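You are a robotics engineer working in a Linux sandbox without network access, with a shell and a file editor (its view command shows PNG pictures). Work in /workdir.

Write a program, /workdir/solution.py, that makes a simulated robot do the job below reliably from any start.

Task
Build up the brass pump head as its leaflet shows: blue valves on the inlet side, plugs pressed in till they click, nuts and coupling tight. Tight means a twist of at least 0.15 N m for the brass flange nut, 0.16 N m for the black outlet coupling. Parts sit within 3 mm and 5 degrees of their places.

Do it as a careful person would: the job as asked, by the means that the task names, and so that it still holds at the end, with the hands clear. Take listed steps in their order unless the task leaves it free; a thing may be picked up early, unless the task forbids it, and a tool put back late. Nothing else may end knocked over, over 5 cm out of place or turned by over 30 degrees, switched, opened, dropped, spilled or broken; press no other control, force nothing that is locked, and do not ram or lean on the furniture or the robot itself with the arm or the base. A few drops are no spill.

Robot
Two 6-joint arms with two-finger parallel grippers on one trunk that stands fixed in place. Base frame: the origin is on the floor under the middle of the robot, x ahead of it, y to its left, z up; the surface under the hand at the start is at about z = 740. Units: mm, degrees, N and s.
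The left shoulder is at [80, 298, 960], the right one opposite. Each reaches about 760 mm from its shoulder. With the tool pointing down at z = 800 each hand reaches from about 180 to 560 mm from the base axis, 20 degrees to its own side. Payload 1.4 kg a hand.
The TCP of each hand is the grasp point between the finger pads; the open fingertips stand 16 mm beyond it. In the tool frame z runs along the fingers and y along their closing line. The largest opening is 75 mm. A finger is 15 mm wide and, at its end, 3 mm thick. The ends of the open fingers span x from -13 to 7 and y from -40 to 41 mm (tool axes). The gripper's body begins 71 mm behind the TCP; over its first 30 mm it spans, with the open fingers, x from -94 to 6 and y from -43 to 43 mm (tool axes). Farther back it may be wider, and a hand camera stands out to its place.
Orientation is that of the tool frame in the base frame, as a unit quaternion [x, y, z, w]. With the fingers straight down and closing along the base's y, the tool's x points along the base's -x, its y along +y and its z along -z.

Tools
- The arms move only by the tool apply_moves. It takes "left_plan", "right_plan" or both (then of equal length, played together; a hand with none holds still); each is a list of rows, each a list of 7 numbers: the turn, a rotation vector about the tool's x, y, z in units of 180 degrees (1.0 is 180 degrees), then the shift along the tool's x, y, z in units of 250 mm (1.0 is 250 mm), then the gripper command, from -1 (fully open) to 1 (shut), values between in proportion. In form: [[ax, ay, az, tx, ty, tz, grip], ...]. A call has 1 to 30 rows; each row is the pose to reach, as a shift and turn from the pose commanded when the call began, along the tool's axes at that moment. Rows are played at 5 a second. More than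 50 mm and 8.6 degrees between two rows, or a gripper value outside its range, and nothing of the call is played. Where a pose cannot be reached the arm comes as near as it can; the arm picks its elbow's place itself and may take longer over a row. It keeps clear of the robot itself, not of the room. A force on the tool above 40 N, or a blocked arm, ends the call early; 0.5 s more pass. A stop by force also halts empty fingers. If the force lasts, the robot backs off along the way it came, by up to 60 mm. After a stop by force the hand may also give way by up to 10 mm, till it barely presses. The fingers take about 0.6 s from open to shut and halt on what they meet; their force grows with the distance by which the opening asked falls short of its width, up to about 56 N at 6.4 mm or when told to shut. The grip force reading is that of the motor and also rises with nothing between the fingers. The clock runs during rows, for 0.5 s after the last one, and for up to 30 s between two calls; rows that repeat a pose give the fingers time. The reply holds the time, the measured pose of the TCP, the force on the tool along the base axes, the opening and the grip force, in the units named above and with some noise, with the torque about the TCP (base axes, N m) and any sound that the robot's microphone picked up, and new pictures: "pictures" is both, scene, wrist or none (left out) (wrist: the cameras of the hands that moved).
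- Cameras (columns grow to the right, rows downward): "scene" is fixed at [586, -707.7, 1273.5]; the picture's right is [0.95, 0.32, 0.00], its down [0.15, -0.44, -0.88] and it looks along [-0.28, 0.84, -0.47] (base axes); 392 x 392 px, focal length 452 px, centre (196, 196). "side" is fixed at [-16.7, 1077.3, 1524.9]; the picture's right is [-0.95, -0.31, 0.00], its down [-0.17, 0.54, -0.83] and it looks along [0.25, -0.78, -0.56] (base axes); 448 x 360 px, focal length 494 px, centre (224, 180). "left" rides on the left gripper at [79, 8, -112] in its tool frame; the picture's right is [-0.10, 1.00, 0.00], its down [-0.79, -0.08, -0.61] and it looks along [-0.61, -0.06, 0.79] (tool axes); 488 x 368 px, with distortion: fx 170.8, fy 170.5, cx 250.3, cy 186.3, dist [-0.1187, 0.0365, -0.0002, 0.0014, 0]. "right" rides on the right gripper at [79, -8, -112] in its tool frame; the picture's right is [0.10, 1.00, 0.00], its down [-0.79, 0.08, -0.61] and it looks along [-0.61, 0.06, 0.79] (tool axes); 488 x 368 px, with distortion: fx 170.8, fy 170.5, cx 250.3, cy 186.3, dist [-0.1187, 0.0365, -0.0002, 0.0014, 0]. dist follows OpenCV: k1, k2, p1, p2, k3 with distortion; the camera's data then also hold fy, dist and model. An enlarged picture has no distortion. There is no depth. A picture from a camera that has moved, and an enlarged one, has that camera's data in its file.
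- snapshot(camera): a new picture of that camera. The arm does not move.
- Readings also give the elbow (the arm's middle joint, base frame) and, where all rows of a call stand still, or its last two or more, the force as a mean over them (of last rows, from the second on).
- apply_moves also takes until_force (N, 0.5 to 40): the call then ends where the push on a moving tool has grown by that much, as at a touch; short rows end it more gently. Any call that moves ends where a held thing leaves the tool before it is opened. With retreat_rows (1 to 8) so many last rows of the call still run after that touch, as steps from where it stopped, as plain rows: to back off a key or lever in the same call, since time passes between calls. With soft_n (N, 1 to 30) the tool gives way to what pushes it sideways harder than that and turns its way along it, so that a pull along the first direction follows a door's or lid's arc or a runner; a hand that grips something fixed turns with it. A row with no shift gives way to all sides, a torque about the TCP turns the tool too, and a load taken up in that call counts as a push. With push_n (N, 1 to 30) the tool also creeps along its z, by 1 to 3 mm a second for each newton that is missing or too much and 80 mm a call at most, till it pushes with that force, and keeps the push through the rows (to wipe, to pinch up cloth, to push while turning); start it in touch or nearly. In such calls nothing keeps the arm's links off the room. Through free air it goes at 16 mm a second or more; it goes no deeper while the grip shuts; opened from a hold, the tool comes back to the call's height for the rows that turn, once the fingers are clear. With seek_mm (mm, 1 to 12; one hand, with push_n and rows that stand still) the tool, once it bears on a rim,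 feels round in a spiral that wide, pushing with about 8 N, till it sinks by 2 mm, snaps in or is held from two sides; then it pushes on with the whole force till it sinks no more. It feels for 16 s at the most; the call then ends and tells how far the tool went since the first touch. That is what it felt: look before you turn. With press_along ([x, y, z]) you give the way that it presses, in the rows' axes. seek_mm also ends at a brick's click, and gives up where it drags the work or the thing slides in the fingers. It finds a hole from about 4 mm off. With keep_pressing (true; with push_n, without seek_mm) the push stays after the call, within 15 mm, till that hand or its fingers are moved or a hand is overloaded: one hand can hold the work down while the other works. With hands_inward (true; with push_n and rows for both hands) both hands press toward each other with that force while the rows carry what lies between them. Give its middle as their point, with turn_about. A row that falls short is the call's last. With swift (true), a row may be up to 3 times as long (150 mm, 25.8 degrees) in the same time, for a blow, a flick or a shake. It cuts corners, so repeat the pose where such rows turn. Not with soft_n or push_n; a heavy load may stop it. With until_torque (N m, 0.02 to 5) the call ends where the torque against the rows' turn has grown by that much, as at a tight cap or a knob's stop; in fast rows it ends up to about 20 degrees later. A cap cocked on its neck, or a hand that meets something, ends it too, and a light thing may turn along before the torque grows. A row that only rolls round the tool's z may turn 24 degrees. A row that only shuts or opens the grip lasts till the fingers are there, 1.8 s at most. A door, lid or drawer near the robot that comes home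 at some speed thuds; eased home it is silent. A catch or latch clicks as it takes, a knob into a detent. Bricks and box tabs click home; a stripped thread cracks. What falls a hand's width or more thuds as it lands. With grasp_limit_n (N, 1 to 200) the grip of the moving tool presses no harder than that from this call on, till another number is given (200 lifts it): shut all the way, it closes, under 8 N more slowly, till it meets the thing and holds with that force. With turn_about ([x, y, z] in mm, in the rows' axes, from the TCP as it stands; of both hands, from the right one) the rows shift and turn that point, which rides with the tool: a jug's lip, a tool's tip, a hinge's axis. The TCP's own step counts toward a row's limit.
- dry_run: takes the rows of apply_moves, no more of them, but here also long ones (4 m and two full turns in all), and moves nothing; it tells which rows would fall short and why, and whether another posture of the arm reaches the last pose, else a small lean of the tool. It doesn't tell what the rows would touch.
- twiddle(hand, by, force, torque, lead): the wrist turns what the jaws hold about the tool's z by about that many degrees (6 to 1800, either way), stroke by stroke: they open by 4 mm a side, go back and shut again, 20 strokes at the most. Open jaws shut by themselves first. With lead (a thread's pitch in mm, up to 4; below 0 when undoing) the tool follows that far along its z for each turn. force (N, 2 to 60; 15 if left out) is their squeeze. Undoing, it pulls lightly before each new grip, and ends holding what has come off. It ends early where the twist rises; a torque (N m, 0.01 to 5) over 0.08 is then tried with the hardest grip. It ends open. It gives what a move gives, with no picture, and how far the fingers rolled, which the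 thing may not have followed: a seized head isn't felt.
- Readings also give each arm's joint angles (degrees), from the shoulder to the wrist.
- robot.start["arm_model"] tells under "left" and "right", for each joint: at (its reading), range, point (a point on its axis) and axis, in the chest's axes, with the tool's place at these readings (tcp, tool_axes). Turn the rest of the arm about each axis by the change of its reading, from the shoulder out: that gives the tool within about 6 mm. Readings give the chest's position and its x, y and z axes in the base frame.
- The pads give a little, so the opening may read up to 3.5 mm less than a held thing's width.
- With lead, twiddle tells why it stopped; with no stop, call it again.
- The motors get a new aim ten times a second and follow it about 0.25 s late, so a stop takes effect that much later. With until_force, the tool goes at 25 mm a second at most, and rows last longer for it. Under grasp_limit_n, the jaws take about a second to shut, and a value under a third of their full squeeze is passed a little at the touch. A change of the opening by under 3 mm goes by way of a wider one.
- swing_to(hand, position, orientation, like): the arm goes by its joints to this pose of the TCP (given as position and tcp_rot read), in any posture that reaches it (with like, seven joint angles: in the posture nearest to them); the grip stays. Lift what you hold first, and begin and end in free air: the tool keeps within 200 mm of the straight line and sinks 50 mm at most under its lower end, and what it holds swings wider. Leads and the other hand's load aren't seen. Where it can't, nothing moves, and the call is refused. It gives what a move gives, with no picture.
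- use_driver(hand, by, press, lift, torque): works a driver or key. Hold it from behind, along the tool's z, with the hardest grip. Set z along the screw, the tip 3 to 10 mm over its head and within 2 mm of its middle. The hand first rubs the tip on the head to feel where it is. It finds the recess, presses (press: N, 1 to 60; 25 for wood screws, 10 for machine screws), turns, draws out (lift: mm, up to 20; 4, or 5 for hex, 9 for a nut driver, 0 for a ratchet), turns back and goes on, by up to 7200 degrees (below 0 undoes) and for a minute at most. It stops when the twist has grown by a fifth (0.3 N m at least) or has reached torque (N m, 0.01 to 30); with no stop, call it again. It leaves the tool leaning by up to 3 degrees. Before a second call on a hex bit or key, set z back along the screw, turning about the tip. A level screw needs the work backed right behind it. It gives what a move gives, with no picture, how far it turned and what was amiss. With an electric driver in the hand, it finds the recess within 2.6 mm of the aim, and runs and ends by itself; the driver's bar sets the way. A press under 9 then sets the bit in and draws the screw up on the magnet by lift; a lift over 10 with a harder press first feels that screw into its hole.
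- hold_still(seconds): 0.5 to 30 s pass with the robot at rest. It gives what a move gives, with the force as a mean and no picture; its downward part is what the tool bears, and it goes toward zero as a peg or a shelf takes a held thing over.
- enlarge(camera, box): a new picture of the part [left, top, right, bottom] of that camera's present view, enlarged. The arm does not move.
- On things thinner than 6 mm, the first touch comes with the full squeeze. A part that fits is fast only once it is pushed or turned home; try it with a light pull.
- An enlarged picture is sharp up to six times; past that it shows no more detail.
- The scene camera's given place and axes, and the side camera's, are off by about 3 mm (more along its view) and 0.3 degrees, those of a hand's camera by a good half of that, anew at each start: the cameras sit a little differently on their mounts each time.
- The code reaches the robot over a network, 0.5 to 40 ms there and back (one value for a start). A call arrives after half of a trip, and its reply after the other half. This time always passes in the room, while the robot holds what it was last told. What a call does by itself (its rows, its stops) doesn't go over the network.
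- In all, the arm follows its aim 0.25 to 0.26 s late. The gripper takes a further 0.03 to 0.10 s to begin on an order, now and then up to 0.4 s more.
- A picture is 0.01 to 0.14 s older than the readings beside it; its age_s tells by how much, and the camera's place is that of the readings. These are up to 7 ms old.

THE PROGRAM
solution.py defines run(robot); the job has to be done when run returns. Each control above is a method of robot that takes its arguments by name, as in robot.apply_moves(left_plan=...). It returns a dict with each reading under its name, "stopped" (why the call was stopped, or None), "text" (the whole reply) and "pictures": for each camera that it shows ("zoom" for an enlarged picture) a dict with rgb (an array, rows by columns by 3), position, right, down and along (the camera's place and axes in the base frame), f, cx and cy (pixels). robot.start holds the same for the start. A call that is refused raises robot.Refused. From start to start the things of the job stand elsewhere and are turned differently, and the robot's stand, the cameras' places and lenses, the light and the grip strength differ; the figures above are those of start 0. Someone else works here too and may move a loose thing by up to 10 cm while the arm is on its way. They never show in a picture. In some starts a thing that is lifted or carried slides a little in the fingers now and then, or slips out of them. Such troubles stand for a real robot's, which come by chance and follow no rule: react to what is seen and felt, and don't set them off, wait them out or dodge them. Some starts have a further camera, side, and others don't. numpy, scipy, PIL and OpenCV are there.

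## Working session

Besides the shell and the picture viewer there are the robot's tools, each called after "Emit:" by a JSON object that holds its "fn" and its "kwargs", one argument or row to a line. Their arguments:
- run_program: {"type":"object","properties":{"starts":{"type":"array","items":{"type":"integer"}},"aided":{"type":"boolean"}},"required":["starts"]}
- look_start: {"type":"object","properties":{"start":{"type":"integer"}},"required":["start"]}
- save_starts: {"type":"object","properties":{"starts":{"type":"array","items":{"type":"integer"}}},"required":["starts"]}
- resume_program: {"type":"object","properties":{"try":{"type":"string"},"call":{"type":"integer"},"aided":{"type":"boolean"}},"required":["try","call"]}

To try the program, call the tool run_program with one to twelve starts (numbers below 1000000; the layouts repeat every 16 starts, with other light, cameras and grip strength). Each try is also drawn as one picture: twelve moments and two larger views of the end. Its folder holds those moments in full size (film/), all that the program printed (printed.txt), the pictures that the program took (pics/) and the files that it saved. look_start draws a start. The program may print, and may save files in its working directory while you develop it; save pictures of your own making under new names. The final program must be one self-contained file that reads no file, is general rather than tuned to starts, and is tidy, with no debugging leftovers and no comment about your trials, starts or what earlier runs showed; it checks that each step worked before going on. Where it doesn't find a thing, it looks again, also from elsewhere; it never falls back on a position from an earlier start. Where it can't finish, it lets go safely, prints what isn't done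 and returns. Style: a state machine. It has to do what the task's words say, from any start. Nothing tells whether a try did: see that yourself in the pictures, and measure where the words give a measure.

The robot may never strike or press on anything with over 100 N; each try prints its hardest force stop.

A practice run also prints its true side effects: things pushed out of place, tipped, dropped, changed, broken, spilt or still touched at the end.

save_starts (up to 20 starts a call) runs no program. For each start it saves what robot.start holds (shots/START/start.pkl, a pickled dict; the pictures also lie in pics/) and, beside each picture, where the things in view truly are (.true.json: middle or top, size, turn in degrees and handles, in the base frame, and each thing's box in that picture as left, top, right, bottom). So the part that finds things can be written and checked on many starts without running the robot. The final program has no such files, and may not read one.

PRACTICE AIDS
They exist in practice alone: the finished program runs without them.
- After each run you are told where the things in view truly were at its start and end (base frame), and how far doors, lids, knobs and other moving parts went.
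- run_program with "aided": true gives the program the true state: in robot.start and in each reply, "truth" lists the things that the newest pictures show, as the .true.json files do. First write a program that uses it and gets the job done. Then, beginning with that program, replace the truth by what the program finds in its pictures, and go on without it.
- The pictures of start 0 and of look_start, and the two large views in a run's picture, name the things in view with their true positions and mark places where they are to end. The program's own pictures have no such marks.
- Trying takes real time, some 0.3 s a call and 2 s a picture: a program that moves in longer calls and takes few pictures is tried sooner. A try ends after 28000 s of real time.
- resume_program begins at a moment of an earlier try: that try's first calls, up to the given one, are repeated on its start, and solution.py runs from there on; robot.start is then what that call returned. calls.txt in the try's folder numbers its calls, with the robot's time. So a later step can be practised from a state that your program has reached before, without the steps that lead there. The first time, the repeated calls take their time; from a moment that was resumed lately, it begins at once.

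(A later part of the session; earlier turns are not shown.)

View /workdir/view/a.png

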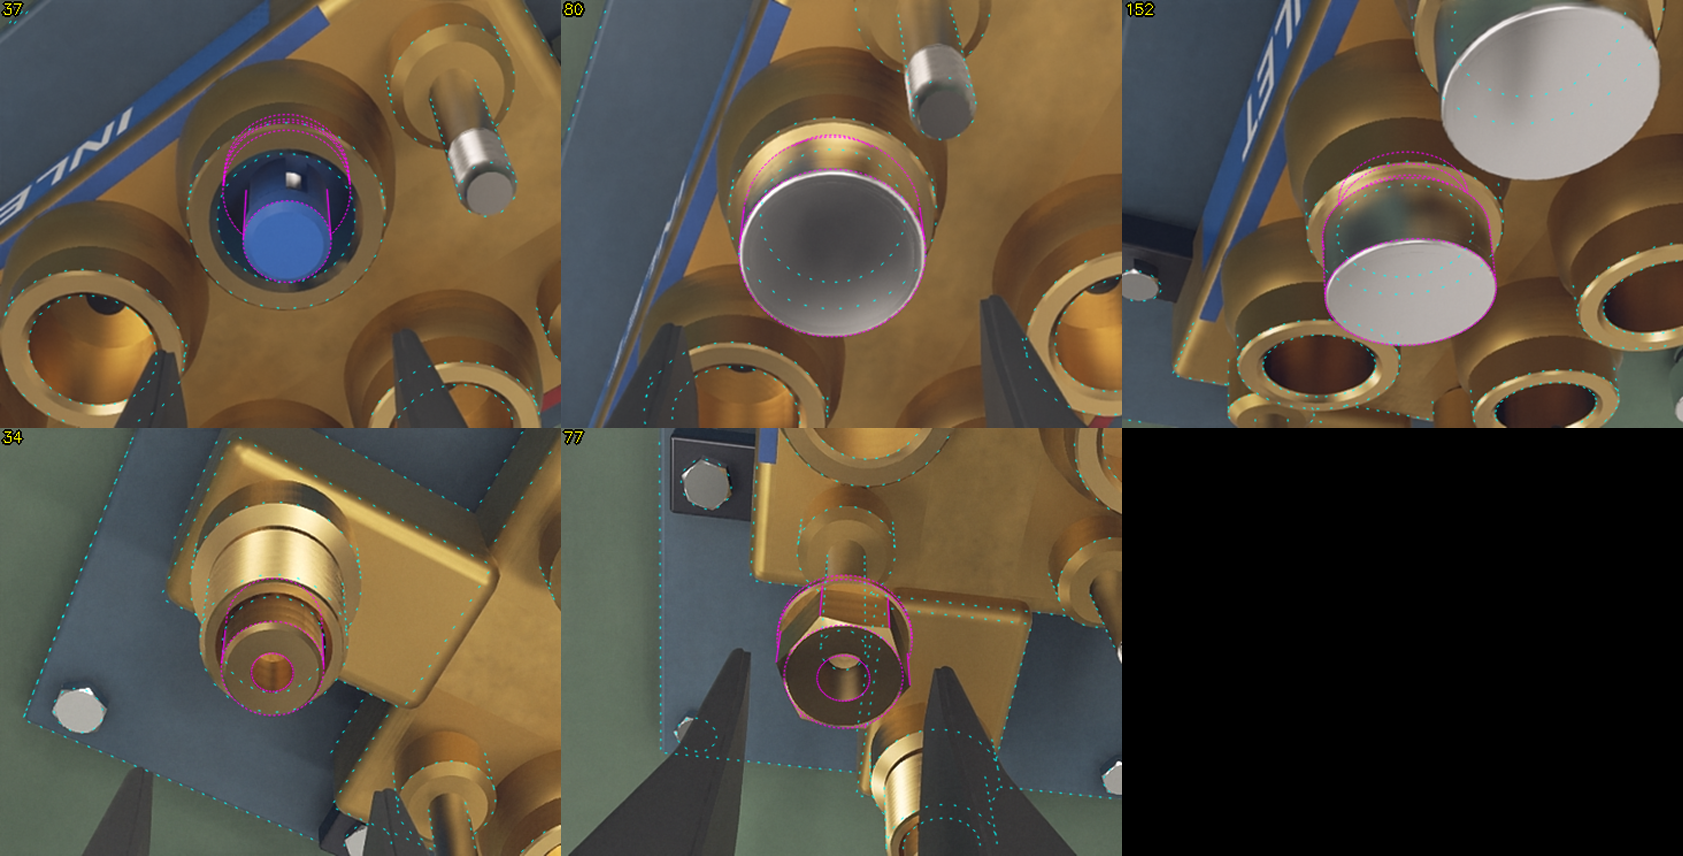

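```bash
cd /workdir && ls && wc -l src/*.py exp/*.py tools/*.py && cat src/a_geometry.py src/b_shapes.py
```

```text
exp
pics
py
runs
shots
solution.py
src
start0
tools
view
   98 src/a_geometry.py
  164 src/b_shapes.py
  206 src/c_vision.py
  235 src/d_arm.py
   55 src/e_room.py
   60 exp/base.py
   30 exp/kin.py
   41 exp/mov.py
   69 exp/x0.py
   86 exp/x1.py
   95 exp/x2.py
   30 tools/ba.py
    8 tools/build.py
   19 tools/d8.py
   34 tools/dev.py
   38 tools/hook.py
   42 tools/io_.py
   14 tools/mont.py
    8 tools/parts.py
   17 tools/show.py
 1349 total
import math
from dataclasses import dataclass, field

import cv2
import numpy as np
from scipy.spatial.transform import Rotation

# ----------------------------------------------------------------------------------------------
# Geometry. Lengths are in mm; a twist is a shift and a rotation vector (radians).
# ----------------------------------------------------------------------------------------------

X, Y, Z = np.eye(3)
DEG = math.pi / 180
norm = np.linalg.norm


def unit(v):
    return v / (norm(v, axis=-1, keepdims=True) + 1e-12)


def turn(rotvec):
    return Rotation.from_rotvec(rotvec).as_matrix()


def rotvec(R):
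    return Rotation.from_matrix(R).as_rotvec()


def skew(v):
    return np.array([[0, -v[2], v[1]], [v[2], 0, -v[0]], [-v[1], v[0], 0]])


def wrap(angle, period=2 * math.pi):
    return (angle + period / 2) % period - period / 2


def ring(n, start=0.0):
    angles = start + np.arange(n) * 2 * math.pi / n
    return np.c_[np.cos(angles), np.sin(angles), np.zeros(n)]


def spread(shift, angle):
    """Covariance of a twist from its deviations in mm and degrees (one number or three each)."""
    return np.diag(np.r_[np.ones(3) * shift, np.ones(3) * angle * DEG] ** 2)


class Pose:
    """A rigid placement or a stack of them; pose @ other chains two of them or moves points."""

    def __init__(self, p=(0, 0, 0), R=np.eye(3)):
        self.p, self.R = np.asarray(p, float), np.asarray(R, float)
        if self.p.shape[:-1] != self.R.shape[:-2]:
            self.p, self.R = self.p + 0 * self.R[..., 0], self.R + 0 * self.p[..., None]

    def __matmul__(self, other):
        if isinstance(other, Pose):
            return Pose((self.R @ other.p[..., None])[..., 0] + self.p, self.R @ other.R)
        points = np.asarray(other)
        return points @ self.R.swapaxes(-1, -2) + (self.p if points.ndim == 1 else self.p[..., None, :])

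    def __getitem__(self, k):
        return Pose(self.p[k], self.R[k])

    @property
    def inv(self):
        return Pose(-(self.p[..., None, :] @ self.R)[..., 0, :], self.R.swapaxes(-1, -2))

    @property
    def up(self):
        return self.R[..., 2]

    @property
    def tilt(self):
        return np.arccos(np.clip(self.R[..., 2, 2], -1, 1))

    @property
    def yaw(self):
        return np.arctan2(self.R[..., 1, 0] - self.R[..., 0, 1], self.R[..., 0, 0] + self.R[..., 1, 1])

    @property
    def adjoint(self):
        """Turns a twist in this pose's own axes into one in the outer axes."""
        return np.block([[self.R, skew(self.p) @ self.R], [np.zeros((3, 3)), self.R]])

    def shifted(self, shift):
        return Pose(self.p + shift, self.R)

    def twisted(self, twist):
        return self @ Pose(twist[..., :3], turn(twist[..., 3:]))

    def twist_to(self, other):
        step = self.inv @ other
        return np.concatenate([step.p, rotvec(step.R)], -1)


def spin(axis, angle):
    """The turn about an axis by an angle, or a stack of turns for several angles."""
    return Pose(R=turn(np.multiply.outer(angle, axis)))
# ----------------------------------------------------------------------------------------------
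# Shapes of the pump head, its parts and the gripper
# ----------------------------------------------------------------------------------------------

MAT, PLATE, BRASS, RED, BLUE, BLACK, STEEL, WOOD, ANY = range(9)
FACETS = 16


class Round:
    """An upright cylinder or cone stump. 'lines' names its sharp edges: top, bottom, side."""

    def __init__(self, stuff, z0, z1, r0, r1=None, at=(0, 0), lines="tbs", holes=()):
        self.stuff, self.z0, self.z1, self.lines, self.holes = stuff, z0, z1, lines, holes
        self.r0, self.r1, self.at = r0, r0 if r1 is None else r1, np.r_[at, 0.0]
        self.slope = (self.r0 - self.r1) / (z1 - z0)
        inset = math.cos(math.pi / FACETS)
        sides = ring(FACETS) + self.slope * inset * Z
        self.normals = np.r_[sides, [Z, -Z]]
        self.offsets = np.r_[sides @ (self.at + z0 * Z) + r0 * inset, z1, -z0]
        self.corners = self.at + np.r_[ring(FACETS) * r0 + z0 * Z, ring(FACETS) * self.r1 + z1 * Z]

    def edges(self, eye, step):
        if "t" in self.lines:
            yield circle_samples(self.at + self.z1 * Z, self.r1, step)
        if "b" in self.lines:
            yield circle_samples(self.at + self.z0 * Z, self.r0, step)
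        to_eye = eye - self.at
        cosine = (self.r0 - self.slope * (eye[2] - self.z0)) / (norm(to_eye[:2]) + 1e-9)
        if "s" in self.lines and abs(cosine) < 1:
            for sign in (-1, 1):
                out = ring(1, math.atan2(to_eye[1], to_eye[0]) + sign * math.acos(cosine))[0]
                yield line_samples(self.at + out * self.r0 + self.z0 * Z,
                                   self.at + out * self.r1 + self.z1 * Z, step)


class Prism:
    """An upright prism over a convex outline that runs anticlockwise."""

    def __init__(self, stuff, z0, z1, outline, lines="tbs", holes=()):
        self.stuff, self.z0, self.z1, self.lines, self.holes = stuff, z0, z1, lines, holes
        self.outline = np.c_[np.array(outline, float)[:, :2], np.zeros(len(outline))]
        sides = unit(np.cross(np.roll(self.outline, -1, 0) - self.outline, Z))
        repeat = np.arange(FACETS) % len(sides)
        self.normals = np.r_[sides[repeat], [Z, -Z]]
        self.offsets = np.r_[(sides * self.outline).sum(1)[repeat], z1, -z0]
        self.corners = np.r_[self.outline + z0 * Z, self.outline + z1 * Z]

    def edges(self, eye, step):
        for a, b in zip(self.outline, np.roll(self.outline, -1, 0)):
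            if "t" in self.lines:
                yield line_samples(a + self.z1 * Z, b + self.z1 * Z, step)
            if "b" in self.lines:
                yield line_samples(a + self.z0 * Z, b + self.z0 * Z, step)
            if "s" in self.lines:
                yield line_samples(a + self.z0 * Z, a + self.z1 * Z, step)


def box(stuff, x0, x1, y0, y1, z0, z1, **more):
    return Prism(stuff, z0, z1, [(x0, y0), (x1, y0), (x1, y1), (x0, y1)], **more)


def circle_samples(centre, radius, step):
    out = ring(max(10, round(2 * math.pi * radius / step)))
    return centre + radius * out, np.cross(Z, out)


def line_samples(a, b, step):
    n = max(1, round(norm(b - a) / step))
    return a + np.outer((np.arange(n) + 0.5) / n, b - a), np.tile(unit(b - a), (n, 1))


class Shape:
    """A union of convex solids."""

    def __init__(self, solids):
        self.solids = solids
        self.normals = np.array([s.normals for s in solids], np.float32)
        self.offsets = np.array([s.offsets for s in solids], np.float32)
        self.stuffs = np.array([s.stuff for s in solids])
        self.centres = np.array([s.corners.mean(0) for s in solids])
        self.radii = np.array([norm(s.corners - s.corners.mean(0), axis=1).max() for s in solids])
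        self.corners = np.concatenate([s.corners for s in solids])
        self.middle = (self.corners.min(0) + self.corners.max(0)) / 2
        self.radius = norm(self.corners - self.middle, axis=1).max()
        self.height = self.corners[:, 2].max()

    def edges(self, eye, step):
        """Points on the sharp edges and on the outline as seen from eye, with their tangents."""
        found = [e for s in self.solids for e in s.edges(eye, step)]
        found += [circle_samples(np.array([x, y, s.z1]), r, step * 0.7)
                  for s in self.solids for x, y, r in s.holes]
        return tuple(np.concatenate(column) for column in zip(*found))

    def cast(self, eye, rays):
        """Distance and stuff of the first hit of each unit ray; inf and MAT where there is none."""
        to_centres = self.centres - eye
        miss = (to_centres ** 2).sum(1) - (rays @ to_centres.T) ** 2
        ray, solid = np.nonzero(miss < self.radii ** 2)
        rate = np.einsum("nk,npk->np", rays[ray].astype(np.float32), self.normals[solid]) + 1e-9
        reach = (self.offsets - self.normals @ eye)[solid] / rate
        enter = np.where(rate < 0, reach, 0).max(1, initial=0)
        leave = np.where(rate > 0, reach, np.inf).min(1, initial=np.inf)
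        hits = np.full(miss.shape, np.inf)
        hits[ray, solid] = np.where(enter < leave, enter, np.inf)
        distance = hits.min(1)
        return distance, np.where(np.isfinite(distance), self.stuffs[hits.argmin(1)], MAT)


# The head's frame lies on the mat under the middle of the six ports, with x from the inlet row to
# the outlet row and the threaded outlet towards -y.
ROW_X, PORT_Y, STUD_Y = 27.0, 43.0, 76.0
PORTS = [(x, y) for x in (-ROW_X, ROW_X) for y in (-PORT_Y, 0.0, PORT_Y)]
STUDS = [(x, y) for x in (-ROW_X, ROW_X) for y in (-STUD_Y, STUD_Y)]
OUTLET = (0.0, -128.0)
PORT_TOP, STUD_TOP, OUTLET_TOP = 56.0, 89.0, 76.0
HEAD = Shape(
    [box(PLATE, -71.7, 71.7, -159.7, 121.7, 1, 7.5),
     box(BRASS, -47.1, 47.1, -91.5, 91.5, 10.5, 32.2, lines="tb"),
     box(BRASS, -16.5, 16.5, -144.5, -91.5, 10.5, 38.5, lines="tb"),
     box(ANY, -13, 13, 91.5, 116, 7.5, 36, lines=""),
     Round(BRASS, 38.5, 52.1, 15, at=OUTLET, lines="ts"),
     Round(BRASS, 52.1, 75.3, 11.8, at=OUTLET, lines="ts", holes=[(*OUTLET, 8.2)])]
    + [box(ANY, x - 3, x + 3, -64, 64, 12, 34, lines="") for x in (-45, 45)]
    + [Round(BRASS, 32.2, 47, 20.5, 17.4, at=at, lines="") for at in PORTS]
    + [Round(BRASS, 47, 55.3, 16.4, at=at, lines="ts", holes=[(*at, 11.4)]) for at in PORTS]
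    + [Round(BRASS, 32.2, 48.1, 9.9, at=at, lines="ts") for at in STUDS]
    + [Round(STEEL, 48.1, 88.3, 3.75, at=at, lines="ts") for at in STUDS]
    + [box(BLACK, x - 11, x + 11, y - 8, y + 8, 7.5, 17, lines="") for x in (-56, 56) for y in (-75, 75)]
    + [Round(STEEL, 17, 20.75, 5.6, at=(x, y), lines="t") for x in (-59, 59) for y in (-75, 75)]
    + [Round(STEEL, 7.5, 12.3, 5.6, at=(x, y), lines="t") for x in (-61, 61) for y in (-149, 111)])


def valve_shape(colour):
    return Shape([Round(ANY, 0, 2.6, 11, lines=""), Round(BLACK, 2.6, 4.9, 11, lines="tb"),
                  Round(ANY, 4.9, 6.2, 11, lines=""), Round(colour, 6.2, 10, 11),
                  Round(colour, 10, 29.3, 7, lines="ts")])


BLUE_VALVE, RED_VALVE = valve_shape(BLUE), valve_shape(RED)
PLUG = Shape([Round(ANY, 0, 2.4, 11, lines="b"), Round(BLACK, 2.4, 4.7, 11, lines="tb"),
              Round(ANY, 4.7, 8, 11, lines=""), Round(ANY, 8, 19, 14, lines="bs"),
              Round(STEEL, 19, 19.6, 14, lines="t")])
NUT = Shape([Round(BRASS, 0.2, 1.8, 11.5, lines="tb"), Prism(BRASS, 1.8, 12.5, ring(6) * 11, lines="s"),
             Round(BRASS, 12.5, 14, 9.5, lines="t", holes=[(0, 0, 4.2)])])
JETTER = Shape([Round(BRASS, 0, 4, 4.5, 7.9, lines="b"), Round(ANY, 4, 7, 7.9, lines=""),
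                Round(BRASS, 7, 8.8, 7.9, lines="t"), Round(BRASS, 8.8, 13, 6.3, lines=""),
                Round(BRASS, 13, 25, 7.9, lines="ts"),
                Round(BRASS, 25, 26, 7.9, 6.7, lines="", holes=[(0, 0, 3.2)])])
COUPLING = Shape([Round(BLACK, 0, 26, 18.2), Round(BRASS, 26, 33, 8, lines=""),
                  Round(STEEL, 33, 49, 5.8, lines="ts"),
                  Round(STEEL, 49, 50, 5.8, 5, lines="", holes=[(0, 0, 2.7)])])
COVER = Shape([box(BLACK, -15, 15, -90, 90, 0, 8, holes=[(0, y, 5) for y in (-STUD_Y, STUD_Y)])])

# One finger in the tool's frame as two convex pieces; y counts outwards from its pad.
TIP = 16.0
FINGER = [np.array([(x, y, z) for z, x0, x1, thick in levels for x in (x0, x1) for y in (0, thick)], float)
          for levels in ([(TIP, -7, 7, 3), (-14, -36, 7, 8)],
                         [(-14, -36, 7, 8), (-55, -85, 8, 22), (-72, -96, 8, 24)])]
PALM = np.array([(x, y, z) for x in (-96, 8) for y in (-46, 46) for z in (-62, -200)], float)


def gripper_pieces(width):
    """Corners of the gripper's convex pieces in the tool's frame."""
    return [(piece + Y * width / 2) * [1, side, 1] for piece in FINGER for side in (-1, 1)] + [PALM]
```

```bash
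cd /workdir && cat src/c_vision.py
```

```text
# ----------------------------------------------------------------------------------------------
# Seeing: colours are sorted into stuffs, and shapes are fitted first to those, then to edges
# ----------------------------------------------------------------------------------------------


def above(value, limit, softness):
    return 0.5 + 0.5 * np.tanh((value - limit) / softness)


def camera_pose(picture):
    return Pose(picture["position"], turn(rotvec(np.c_[picture["right"], picture["down"], picture["along"]])))


def picture_box(lens, points, least=0.0):
    """The box in a camera's plain picture round points given in its frame; None if it shows none."""
    points = points[unit(points)[:, 2] > 0.45]
    if not len(points):
        return None
    flat = points[:, :2] / points[:, 2:]
    k1, k2 = lens.get("dist", (0, 0))[:2]
    square = (flat ** 2).sum(1, keepdims=True)
    pixels = flat * (1 + k1 * square + k2 * square ** 2) * lens["f"] + (lens["cx"], lens["cy"])
    middle, half = (pixels.max(0) + pixels.min(0)) / 2, np.maximum(np.ptp(pixels, axis=0), least) / 2
    low, high = np.maximum(middle - half, 0), np.minimum(middle + half, lens["rgb"].shape[1::-1])
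    return np.r_[low, high].tolist() if (high - low > 10).all() else None


class View:
    """An undistorted picture; pose is where its camera is believed to be, doubt the covariance."""

    def __init__(self, picture, pose=None, doubt=spread(3, 0.3)):
        self.pose, self.doubt = camera_pose(picture) if pose is None else pose, doubt
        self.f, self.centre = picture["f"], np.array([picture["cx"], picture["cy"]]) - 0.5
        self.rgb = np.asarray(picture["rgb"], np.float32)
        self.size = np.array(self.rgb.shape[1::-1])
        self.tone = np.log(cv2.GaussianBlur(self.rgb, (0, 0), 0.7) + 60)
        self.hidden = np.zeros(self.rgb.shape[:2], np.uint8)
        self.stuff = self._sort_colours()

    def _sort_colours(self):
        """How well each pixel suits each stuff, with the green mat as the white balance."""
        r, g, b = np.moveaxis(np.log(cv2.GaussianBlur(self.rgb, (0, 0), 1.0) + 8), 2, 0)
        green, warm = g - (r + b) / 2, (r - b) / 2
        on_mat = (abs(green - 0.13) < 0.04) & (abs(warm) < 0.11)
        mat_green, mat_light = 0.13, math.log(110)
        if on_mat.mean() > 0.03:
            mat_green, mat_light = np.median(green[on_mat]), np.median(g[on_mat])
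            warm = warm - np.median(warm[on_mat])
        greenish = above(green, mat_green * 0.55, 0.02)
        cool, hot = above(-warm, 0.085, 0.03), above(warm, 0.11, 0.04)
        blue, red = above(-warm, 0.25, 0.05), above(-green, 0.14, 0.05) * hot
        yellow = above(green, 0.1 * warm, 0.03)
        grey = (1 - greenish) * (1 - hot) * above(warm, -0.12, 0.03)
        return np.dstack([greenish * (1 - cool) * (1 - hot), cool * (1 - blue) * above(green, -0.025, 0.02),
                          hot * yellow, red, blue, grey * above(mat_light - g, -0.35, 0.15), grey,
                          hot * (1 - yellow) * (1 - red), np.zeros_like(g)]).astype(np.float32)

    def expect(self, place, covariance):
        """Where a thing should be in the camera's frame, with the camera's doubt added to its own."""
        pose = self.pose.inv @ place
        return pose, covariance + pose.inv.adjoint @ self.doubt @ pose.inv.adjoint.T

    def pixels(self, points):
        """Pixels of points given in the camera's frame."""
        return points[..., :2] / np.maximum(points[..., 2:], 1.0) * self.f + self.centre

    def rays(self, pixels):
        flat = (pixels - self.centre) / self.f
        return unit(np.concatenate([flat, np.ones_like(flat[..., :1])], -1))

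    def on_level(self, pixels, z):
        """The points at height z that these pixels show."""
        rays = self.rays(np.asarray(pixels, float)) @ self.pose.R.T
        return self.pose.p + rays * (z - self.pose.p[2]) / np.minimum(rays[..., 2:], -1e-3)

    def hide(self, corners, margin=3.0):
        """Leaves out what a convex body (in the camera's frame) covers."""
        hull = cv2.convexHull(np.clip(self.pixels(corners), -8000, 8000).astype(np.int32))
        cv2.fillConvexPoly(self.hidden, hull, 1)
        width = round(2 * margin * self.f / max(corners[:, 2].max(), 100.0))
        cv2.polylines(self.hidden, [hull], True, 1, max(1, width))

    def index(self, pixels, border=0):
        """Row and column of pixels, and whether the picture shows them."""
        at = np.rint(pixels).astype(int)
        inside = ((at >= border) & (at < self.size - border)).all(-1)
        at = np.clip(at, 0, self.size - 1)
        return at[..., 1], at[..., 0], inside & (self.hidden[at[..., 1], at[..., 0]] == 0)


@dataclass
class Fit:
    """A shape's pose in a camera's frame, what the picture told of it, and how well it suits."""
    pose: Pose
    information: np.ndarray
    pull: np.ndarray
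    support: float
    count: int


def probes(view, shape, pose, count=700, rim=6.0):
    """Points on a shape and just outside its outline, with the stuff that each should show."""
    eye = pose.inv.p
    ahead = unit(shape.middle - eye)
    across = np.linalg.svd(ahead[None])[2][1:]
    to_corners = shape.corners - eye
    flat = np.clip(to_corners @ across.T / np.maximum(to_corners @ ahead, 1.0)[:, None], -1.5, 1.5)
    depth = norm(shape.middle - eye)
    middle, size, angle = cv2.minAreaRect(flat.astype(np.float32))
    size = np.array(size) + 2 * rim / depth
    step = math.sqrt(size.prod() / count)
    grid = np.stack(np.meshgrid(*(np.linspace(-s / 2, s / 2, round(s / step)) for s in size)), -1)
    rays = unit(ahead + (grid.reshape(-1, 2) @ turn(Z * angle * DEG)[:2, :2].T + middle) @ across)
    distance, stuff = shape.cast(eye, rays)
    return eye + rays * np.where(np.isfinite(distance), distance, depth)[:, None], stuff


def colour_scores(view, pose, twists, points, stuff):
    """For each twist of the pose, how well the probes show their stuffs, from -1 to 1."""
    moved = points @ (pose.R @ turn(twists[:, 3:])).transpose(0, 2, 1) + (pose @ twists[:, :3])[:, None]
    row, column, shown = view.index(view.pixels(moved))
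    outside = stuff == MAT
    main = np.bincount(stuff[~outside], minlength=ANY)[:ANY].argmax()
    suits = np.where(outside, view.stuff[row, column, MAT] - view.stuff[row, column, main],
                     2 * view.stuff[row, column, stuff] - 1) * shown
    inside = ~outside & (stuff != ANY)
    return suits @ (0.6 * inside / max(inside.sum(), 1) + 0.4 * outside / max(outside.sum(), 1))


def fit_colours(view, shape, pose, covariance, rounds=7, samples=160):
    """Searches round a pose for the one whose colours suit best; gives it with its score."""
    random = np.random.default_rng(0)
    scale = np.linalg.cholesky(covariance)
    mean, root, best = np.zeros(6), np.eye(6), np.zeros(6)
    for k in range(rounds):
        if k in (0, rounds // 2):
            points, stuff = probes(view, shape, pose.twisted(scale @ mean))
        tries = np.r_[[best, mean], mean + random.standard_normal((samples * (1 if k else 3), 6)) @ root.T]
        scores = colour_scores(view, pose, tries @ scale.T, points, stuff)
        order = np.argsort(0.002 * (tries ** 2).sum(1) - scores)
        elite = tries[order[:samples // 8]]
        best, mean = elite[0], elite.mean(0)
        root = np.linalg.cholesky(1.2 * np.cov(elite.T) + 0.1 * root @ root.T)
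    return pose.twisted(scale @ mean), scores[order[0]]


def visible_edges(view, shape, pose):
    """Edge points that the picture should show, their normals in it, and the stuff on each side."""
    eye = pose.inv.p
    step = max(4 * norm(shape.middle - eye) / view.f, shape.radius / 55)
    points, tangents = shape.edges(eye, min(step, shape.radius / 8))
    seen = pose @ points
    keep = view.index(view.pixels(seen), 4)[2] & (seen[:, 2] > 20)
    keep[keep] = shape.cast(eye, unit(points[keep] - eye))[0] > norm(points[keep] - eye, axis=1) - 0.8
    points, tangents = points[keep], tangents[keep]
    pixels = view.pixels(pose @ points)
    along = unit(view.pixels(pose @ (points + 0.1 * tangents)) - pixels)
    normals = np.c_[-along[:, 1], along[:, 0]]
    aside = normals * np.maximum(2.0, 0.8 * view.f / seen[keep, 2:])
    sides = [shape.cast(eye, view.rays(pixels + s * aside) @ pose.R)[1] for s in (-1, 1)]
    return points, pixels, normals, sides


def edge_candidates(view, pixels, normals, sides, reach, most=4):
    """Offsets along each normal at which the picture has a likely edge, and their weights."""
    offsets = np.arange(-reach - 1, reach + 1.1, 0.5)
    line = pixels[:, None] + normals[:, None] * offsets[:, None]
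    along = np.c_[normals[:, 1], -normals[:, 0]][:, None]
    tone = sum(cv2.remap(view.tone, (line + along * t).astype(np.float32), None, cv2.INTER_CUBIC,
                         borderMode=cv2.BORDER_REPLICATE) for t in (-1.5, 0, 1.5)) / 3
    slope = np.gradient(tone, 0.5, axis=1)
    grey = slope.mean(2, keepdims=True)
    strength = norm(grey + 2 * (slope - grey), axis=2)
    before, here, after = strength[:, :-2], strength[:, 1:-1], strength[:, 2:]
    place = offsets[1:-1] + 0.25 * (after - before) / np.maximum(2 * here - before - after, 1e-6)
    near, far = (view.index(line[:, 1:-1] + normals[:, None] * s)[:2] for s in (-2.5, 2.5))
    a, b = sides[0][:, None], sides[1][:, None]
    change = view.stuff[(*near, a)] - view.stuff[(*far, a)] + view.stuff[(*far, b)] - view.stuff[(*near, b)]
    suits = np.where(a == b, 0.6, 0.15 + np.clip(change, 0, 0.85))
    weight = ((here > before) & (here >= after)) * suits * here ** 2 / (here ** 2 + 0.06 ** 2)
    top = np.argsort(-weight, axis=1)[:, :most]
    return np.clip(np.take_along_axis(place, top, 1), -99, 99), np.take_along_axis(weight, top, 1)


def fit_edges(view, shape, start, prior, covariance, widths=((5, 3, 2, 1.5), (1.5, 1, 1))):
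    """Draws a shape's edges onto the picture's, from the pose start and held by a prior."""
    pose, stiffness = start, np.linalg.inv(covariance)
    for stage in widths:
        points, pixels, normals, sides = visible_edges(view, shape, pose)
        if len(points) < 12:
            return Fit(start, np.zeros((6, 6)), np.zeros(6), 0.0, 0)
        places, weights = edge_candidates(view, pixels, normals, sides, 2.5 * stage[0])
        seen = pose @ points
        push = np.c_[normals, -(normals * seen[:, :2]).sum(1) / seen[:, 2]] * view.f / seen[:, 2:] @ pose.R
        jacobian = np.c_[push, np.cross(points, push)]
        twist, back = np.zeros(6), pose.twist_to(prior)
        for width in np.repeat(stage, 3):
            likely = weights * np.exp(-0.5 * ((places - (jacobian @ twist)[:, None]) / width) ** 2)
            total = likely.sum(1)
            target = (likely * places).sum(1) / (total + 1e-9)
            trust = total / (total + 0.15)
            weighted = jacobian.T * trust * min(1.0, 100 / len(points)) / width
            information = weighted @ jacobian
            twist = np.linalg.solve(information + stiffness, weighted @ target + stiffness @ back)
        pose = pose.twisted(twist)
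    return Fit(pose, information, weighted @ (target - jacobian @ twist), trust.mean(), len(points))
```

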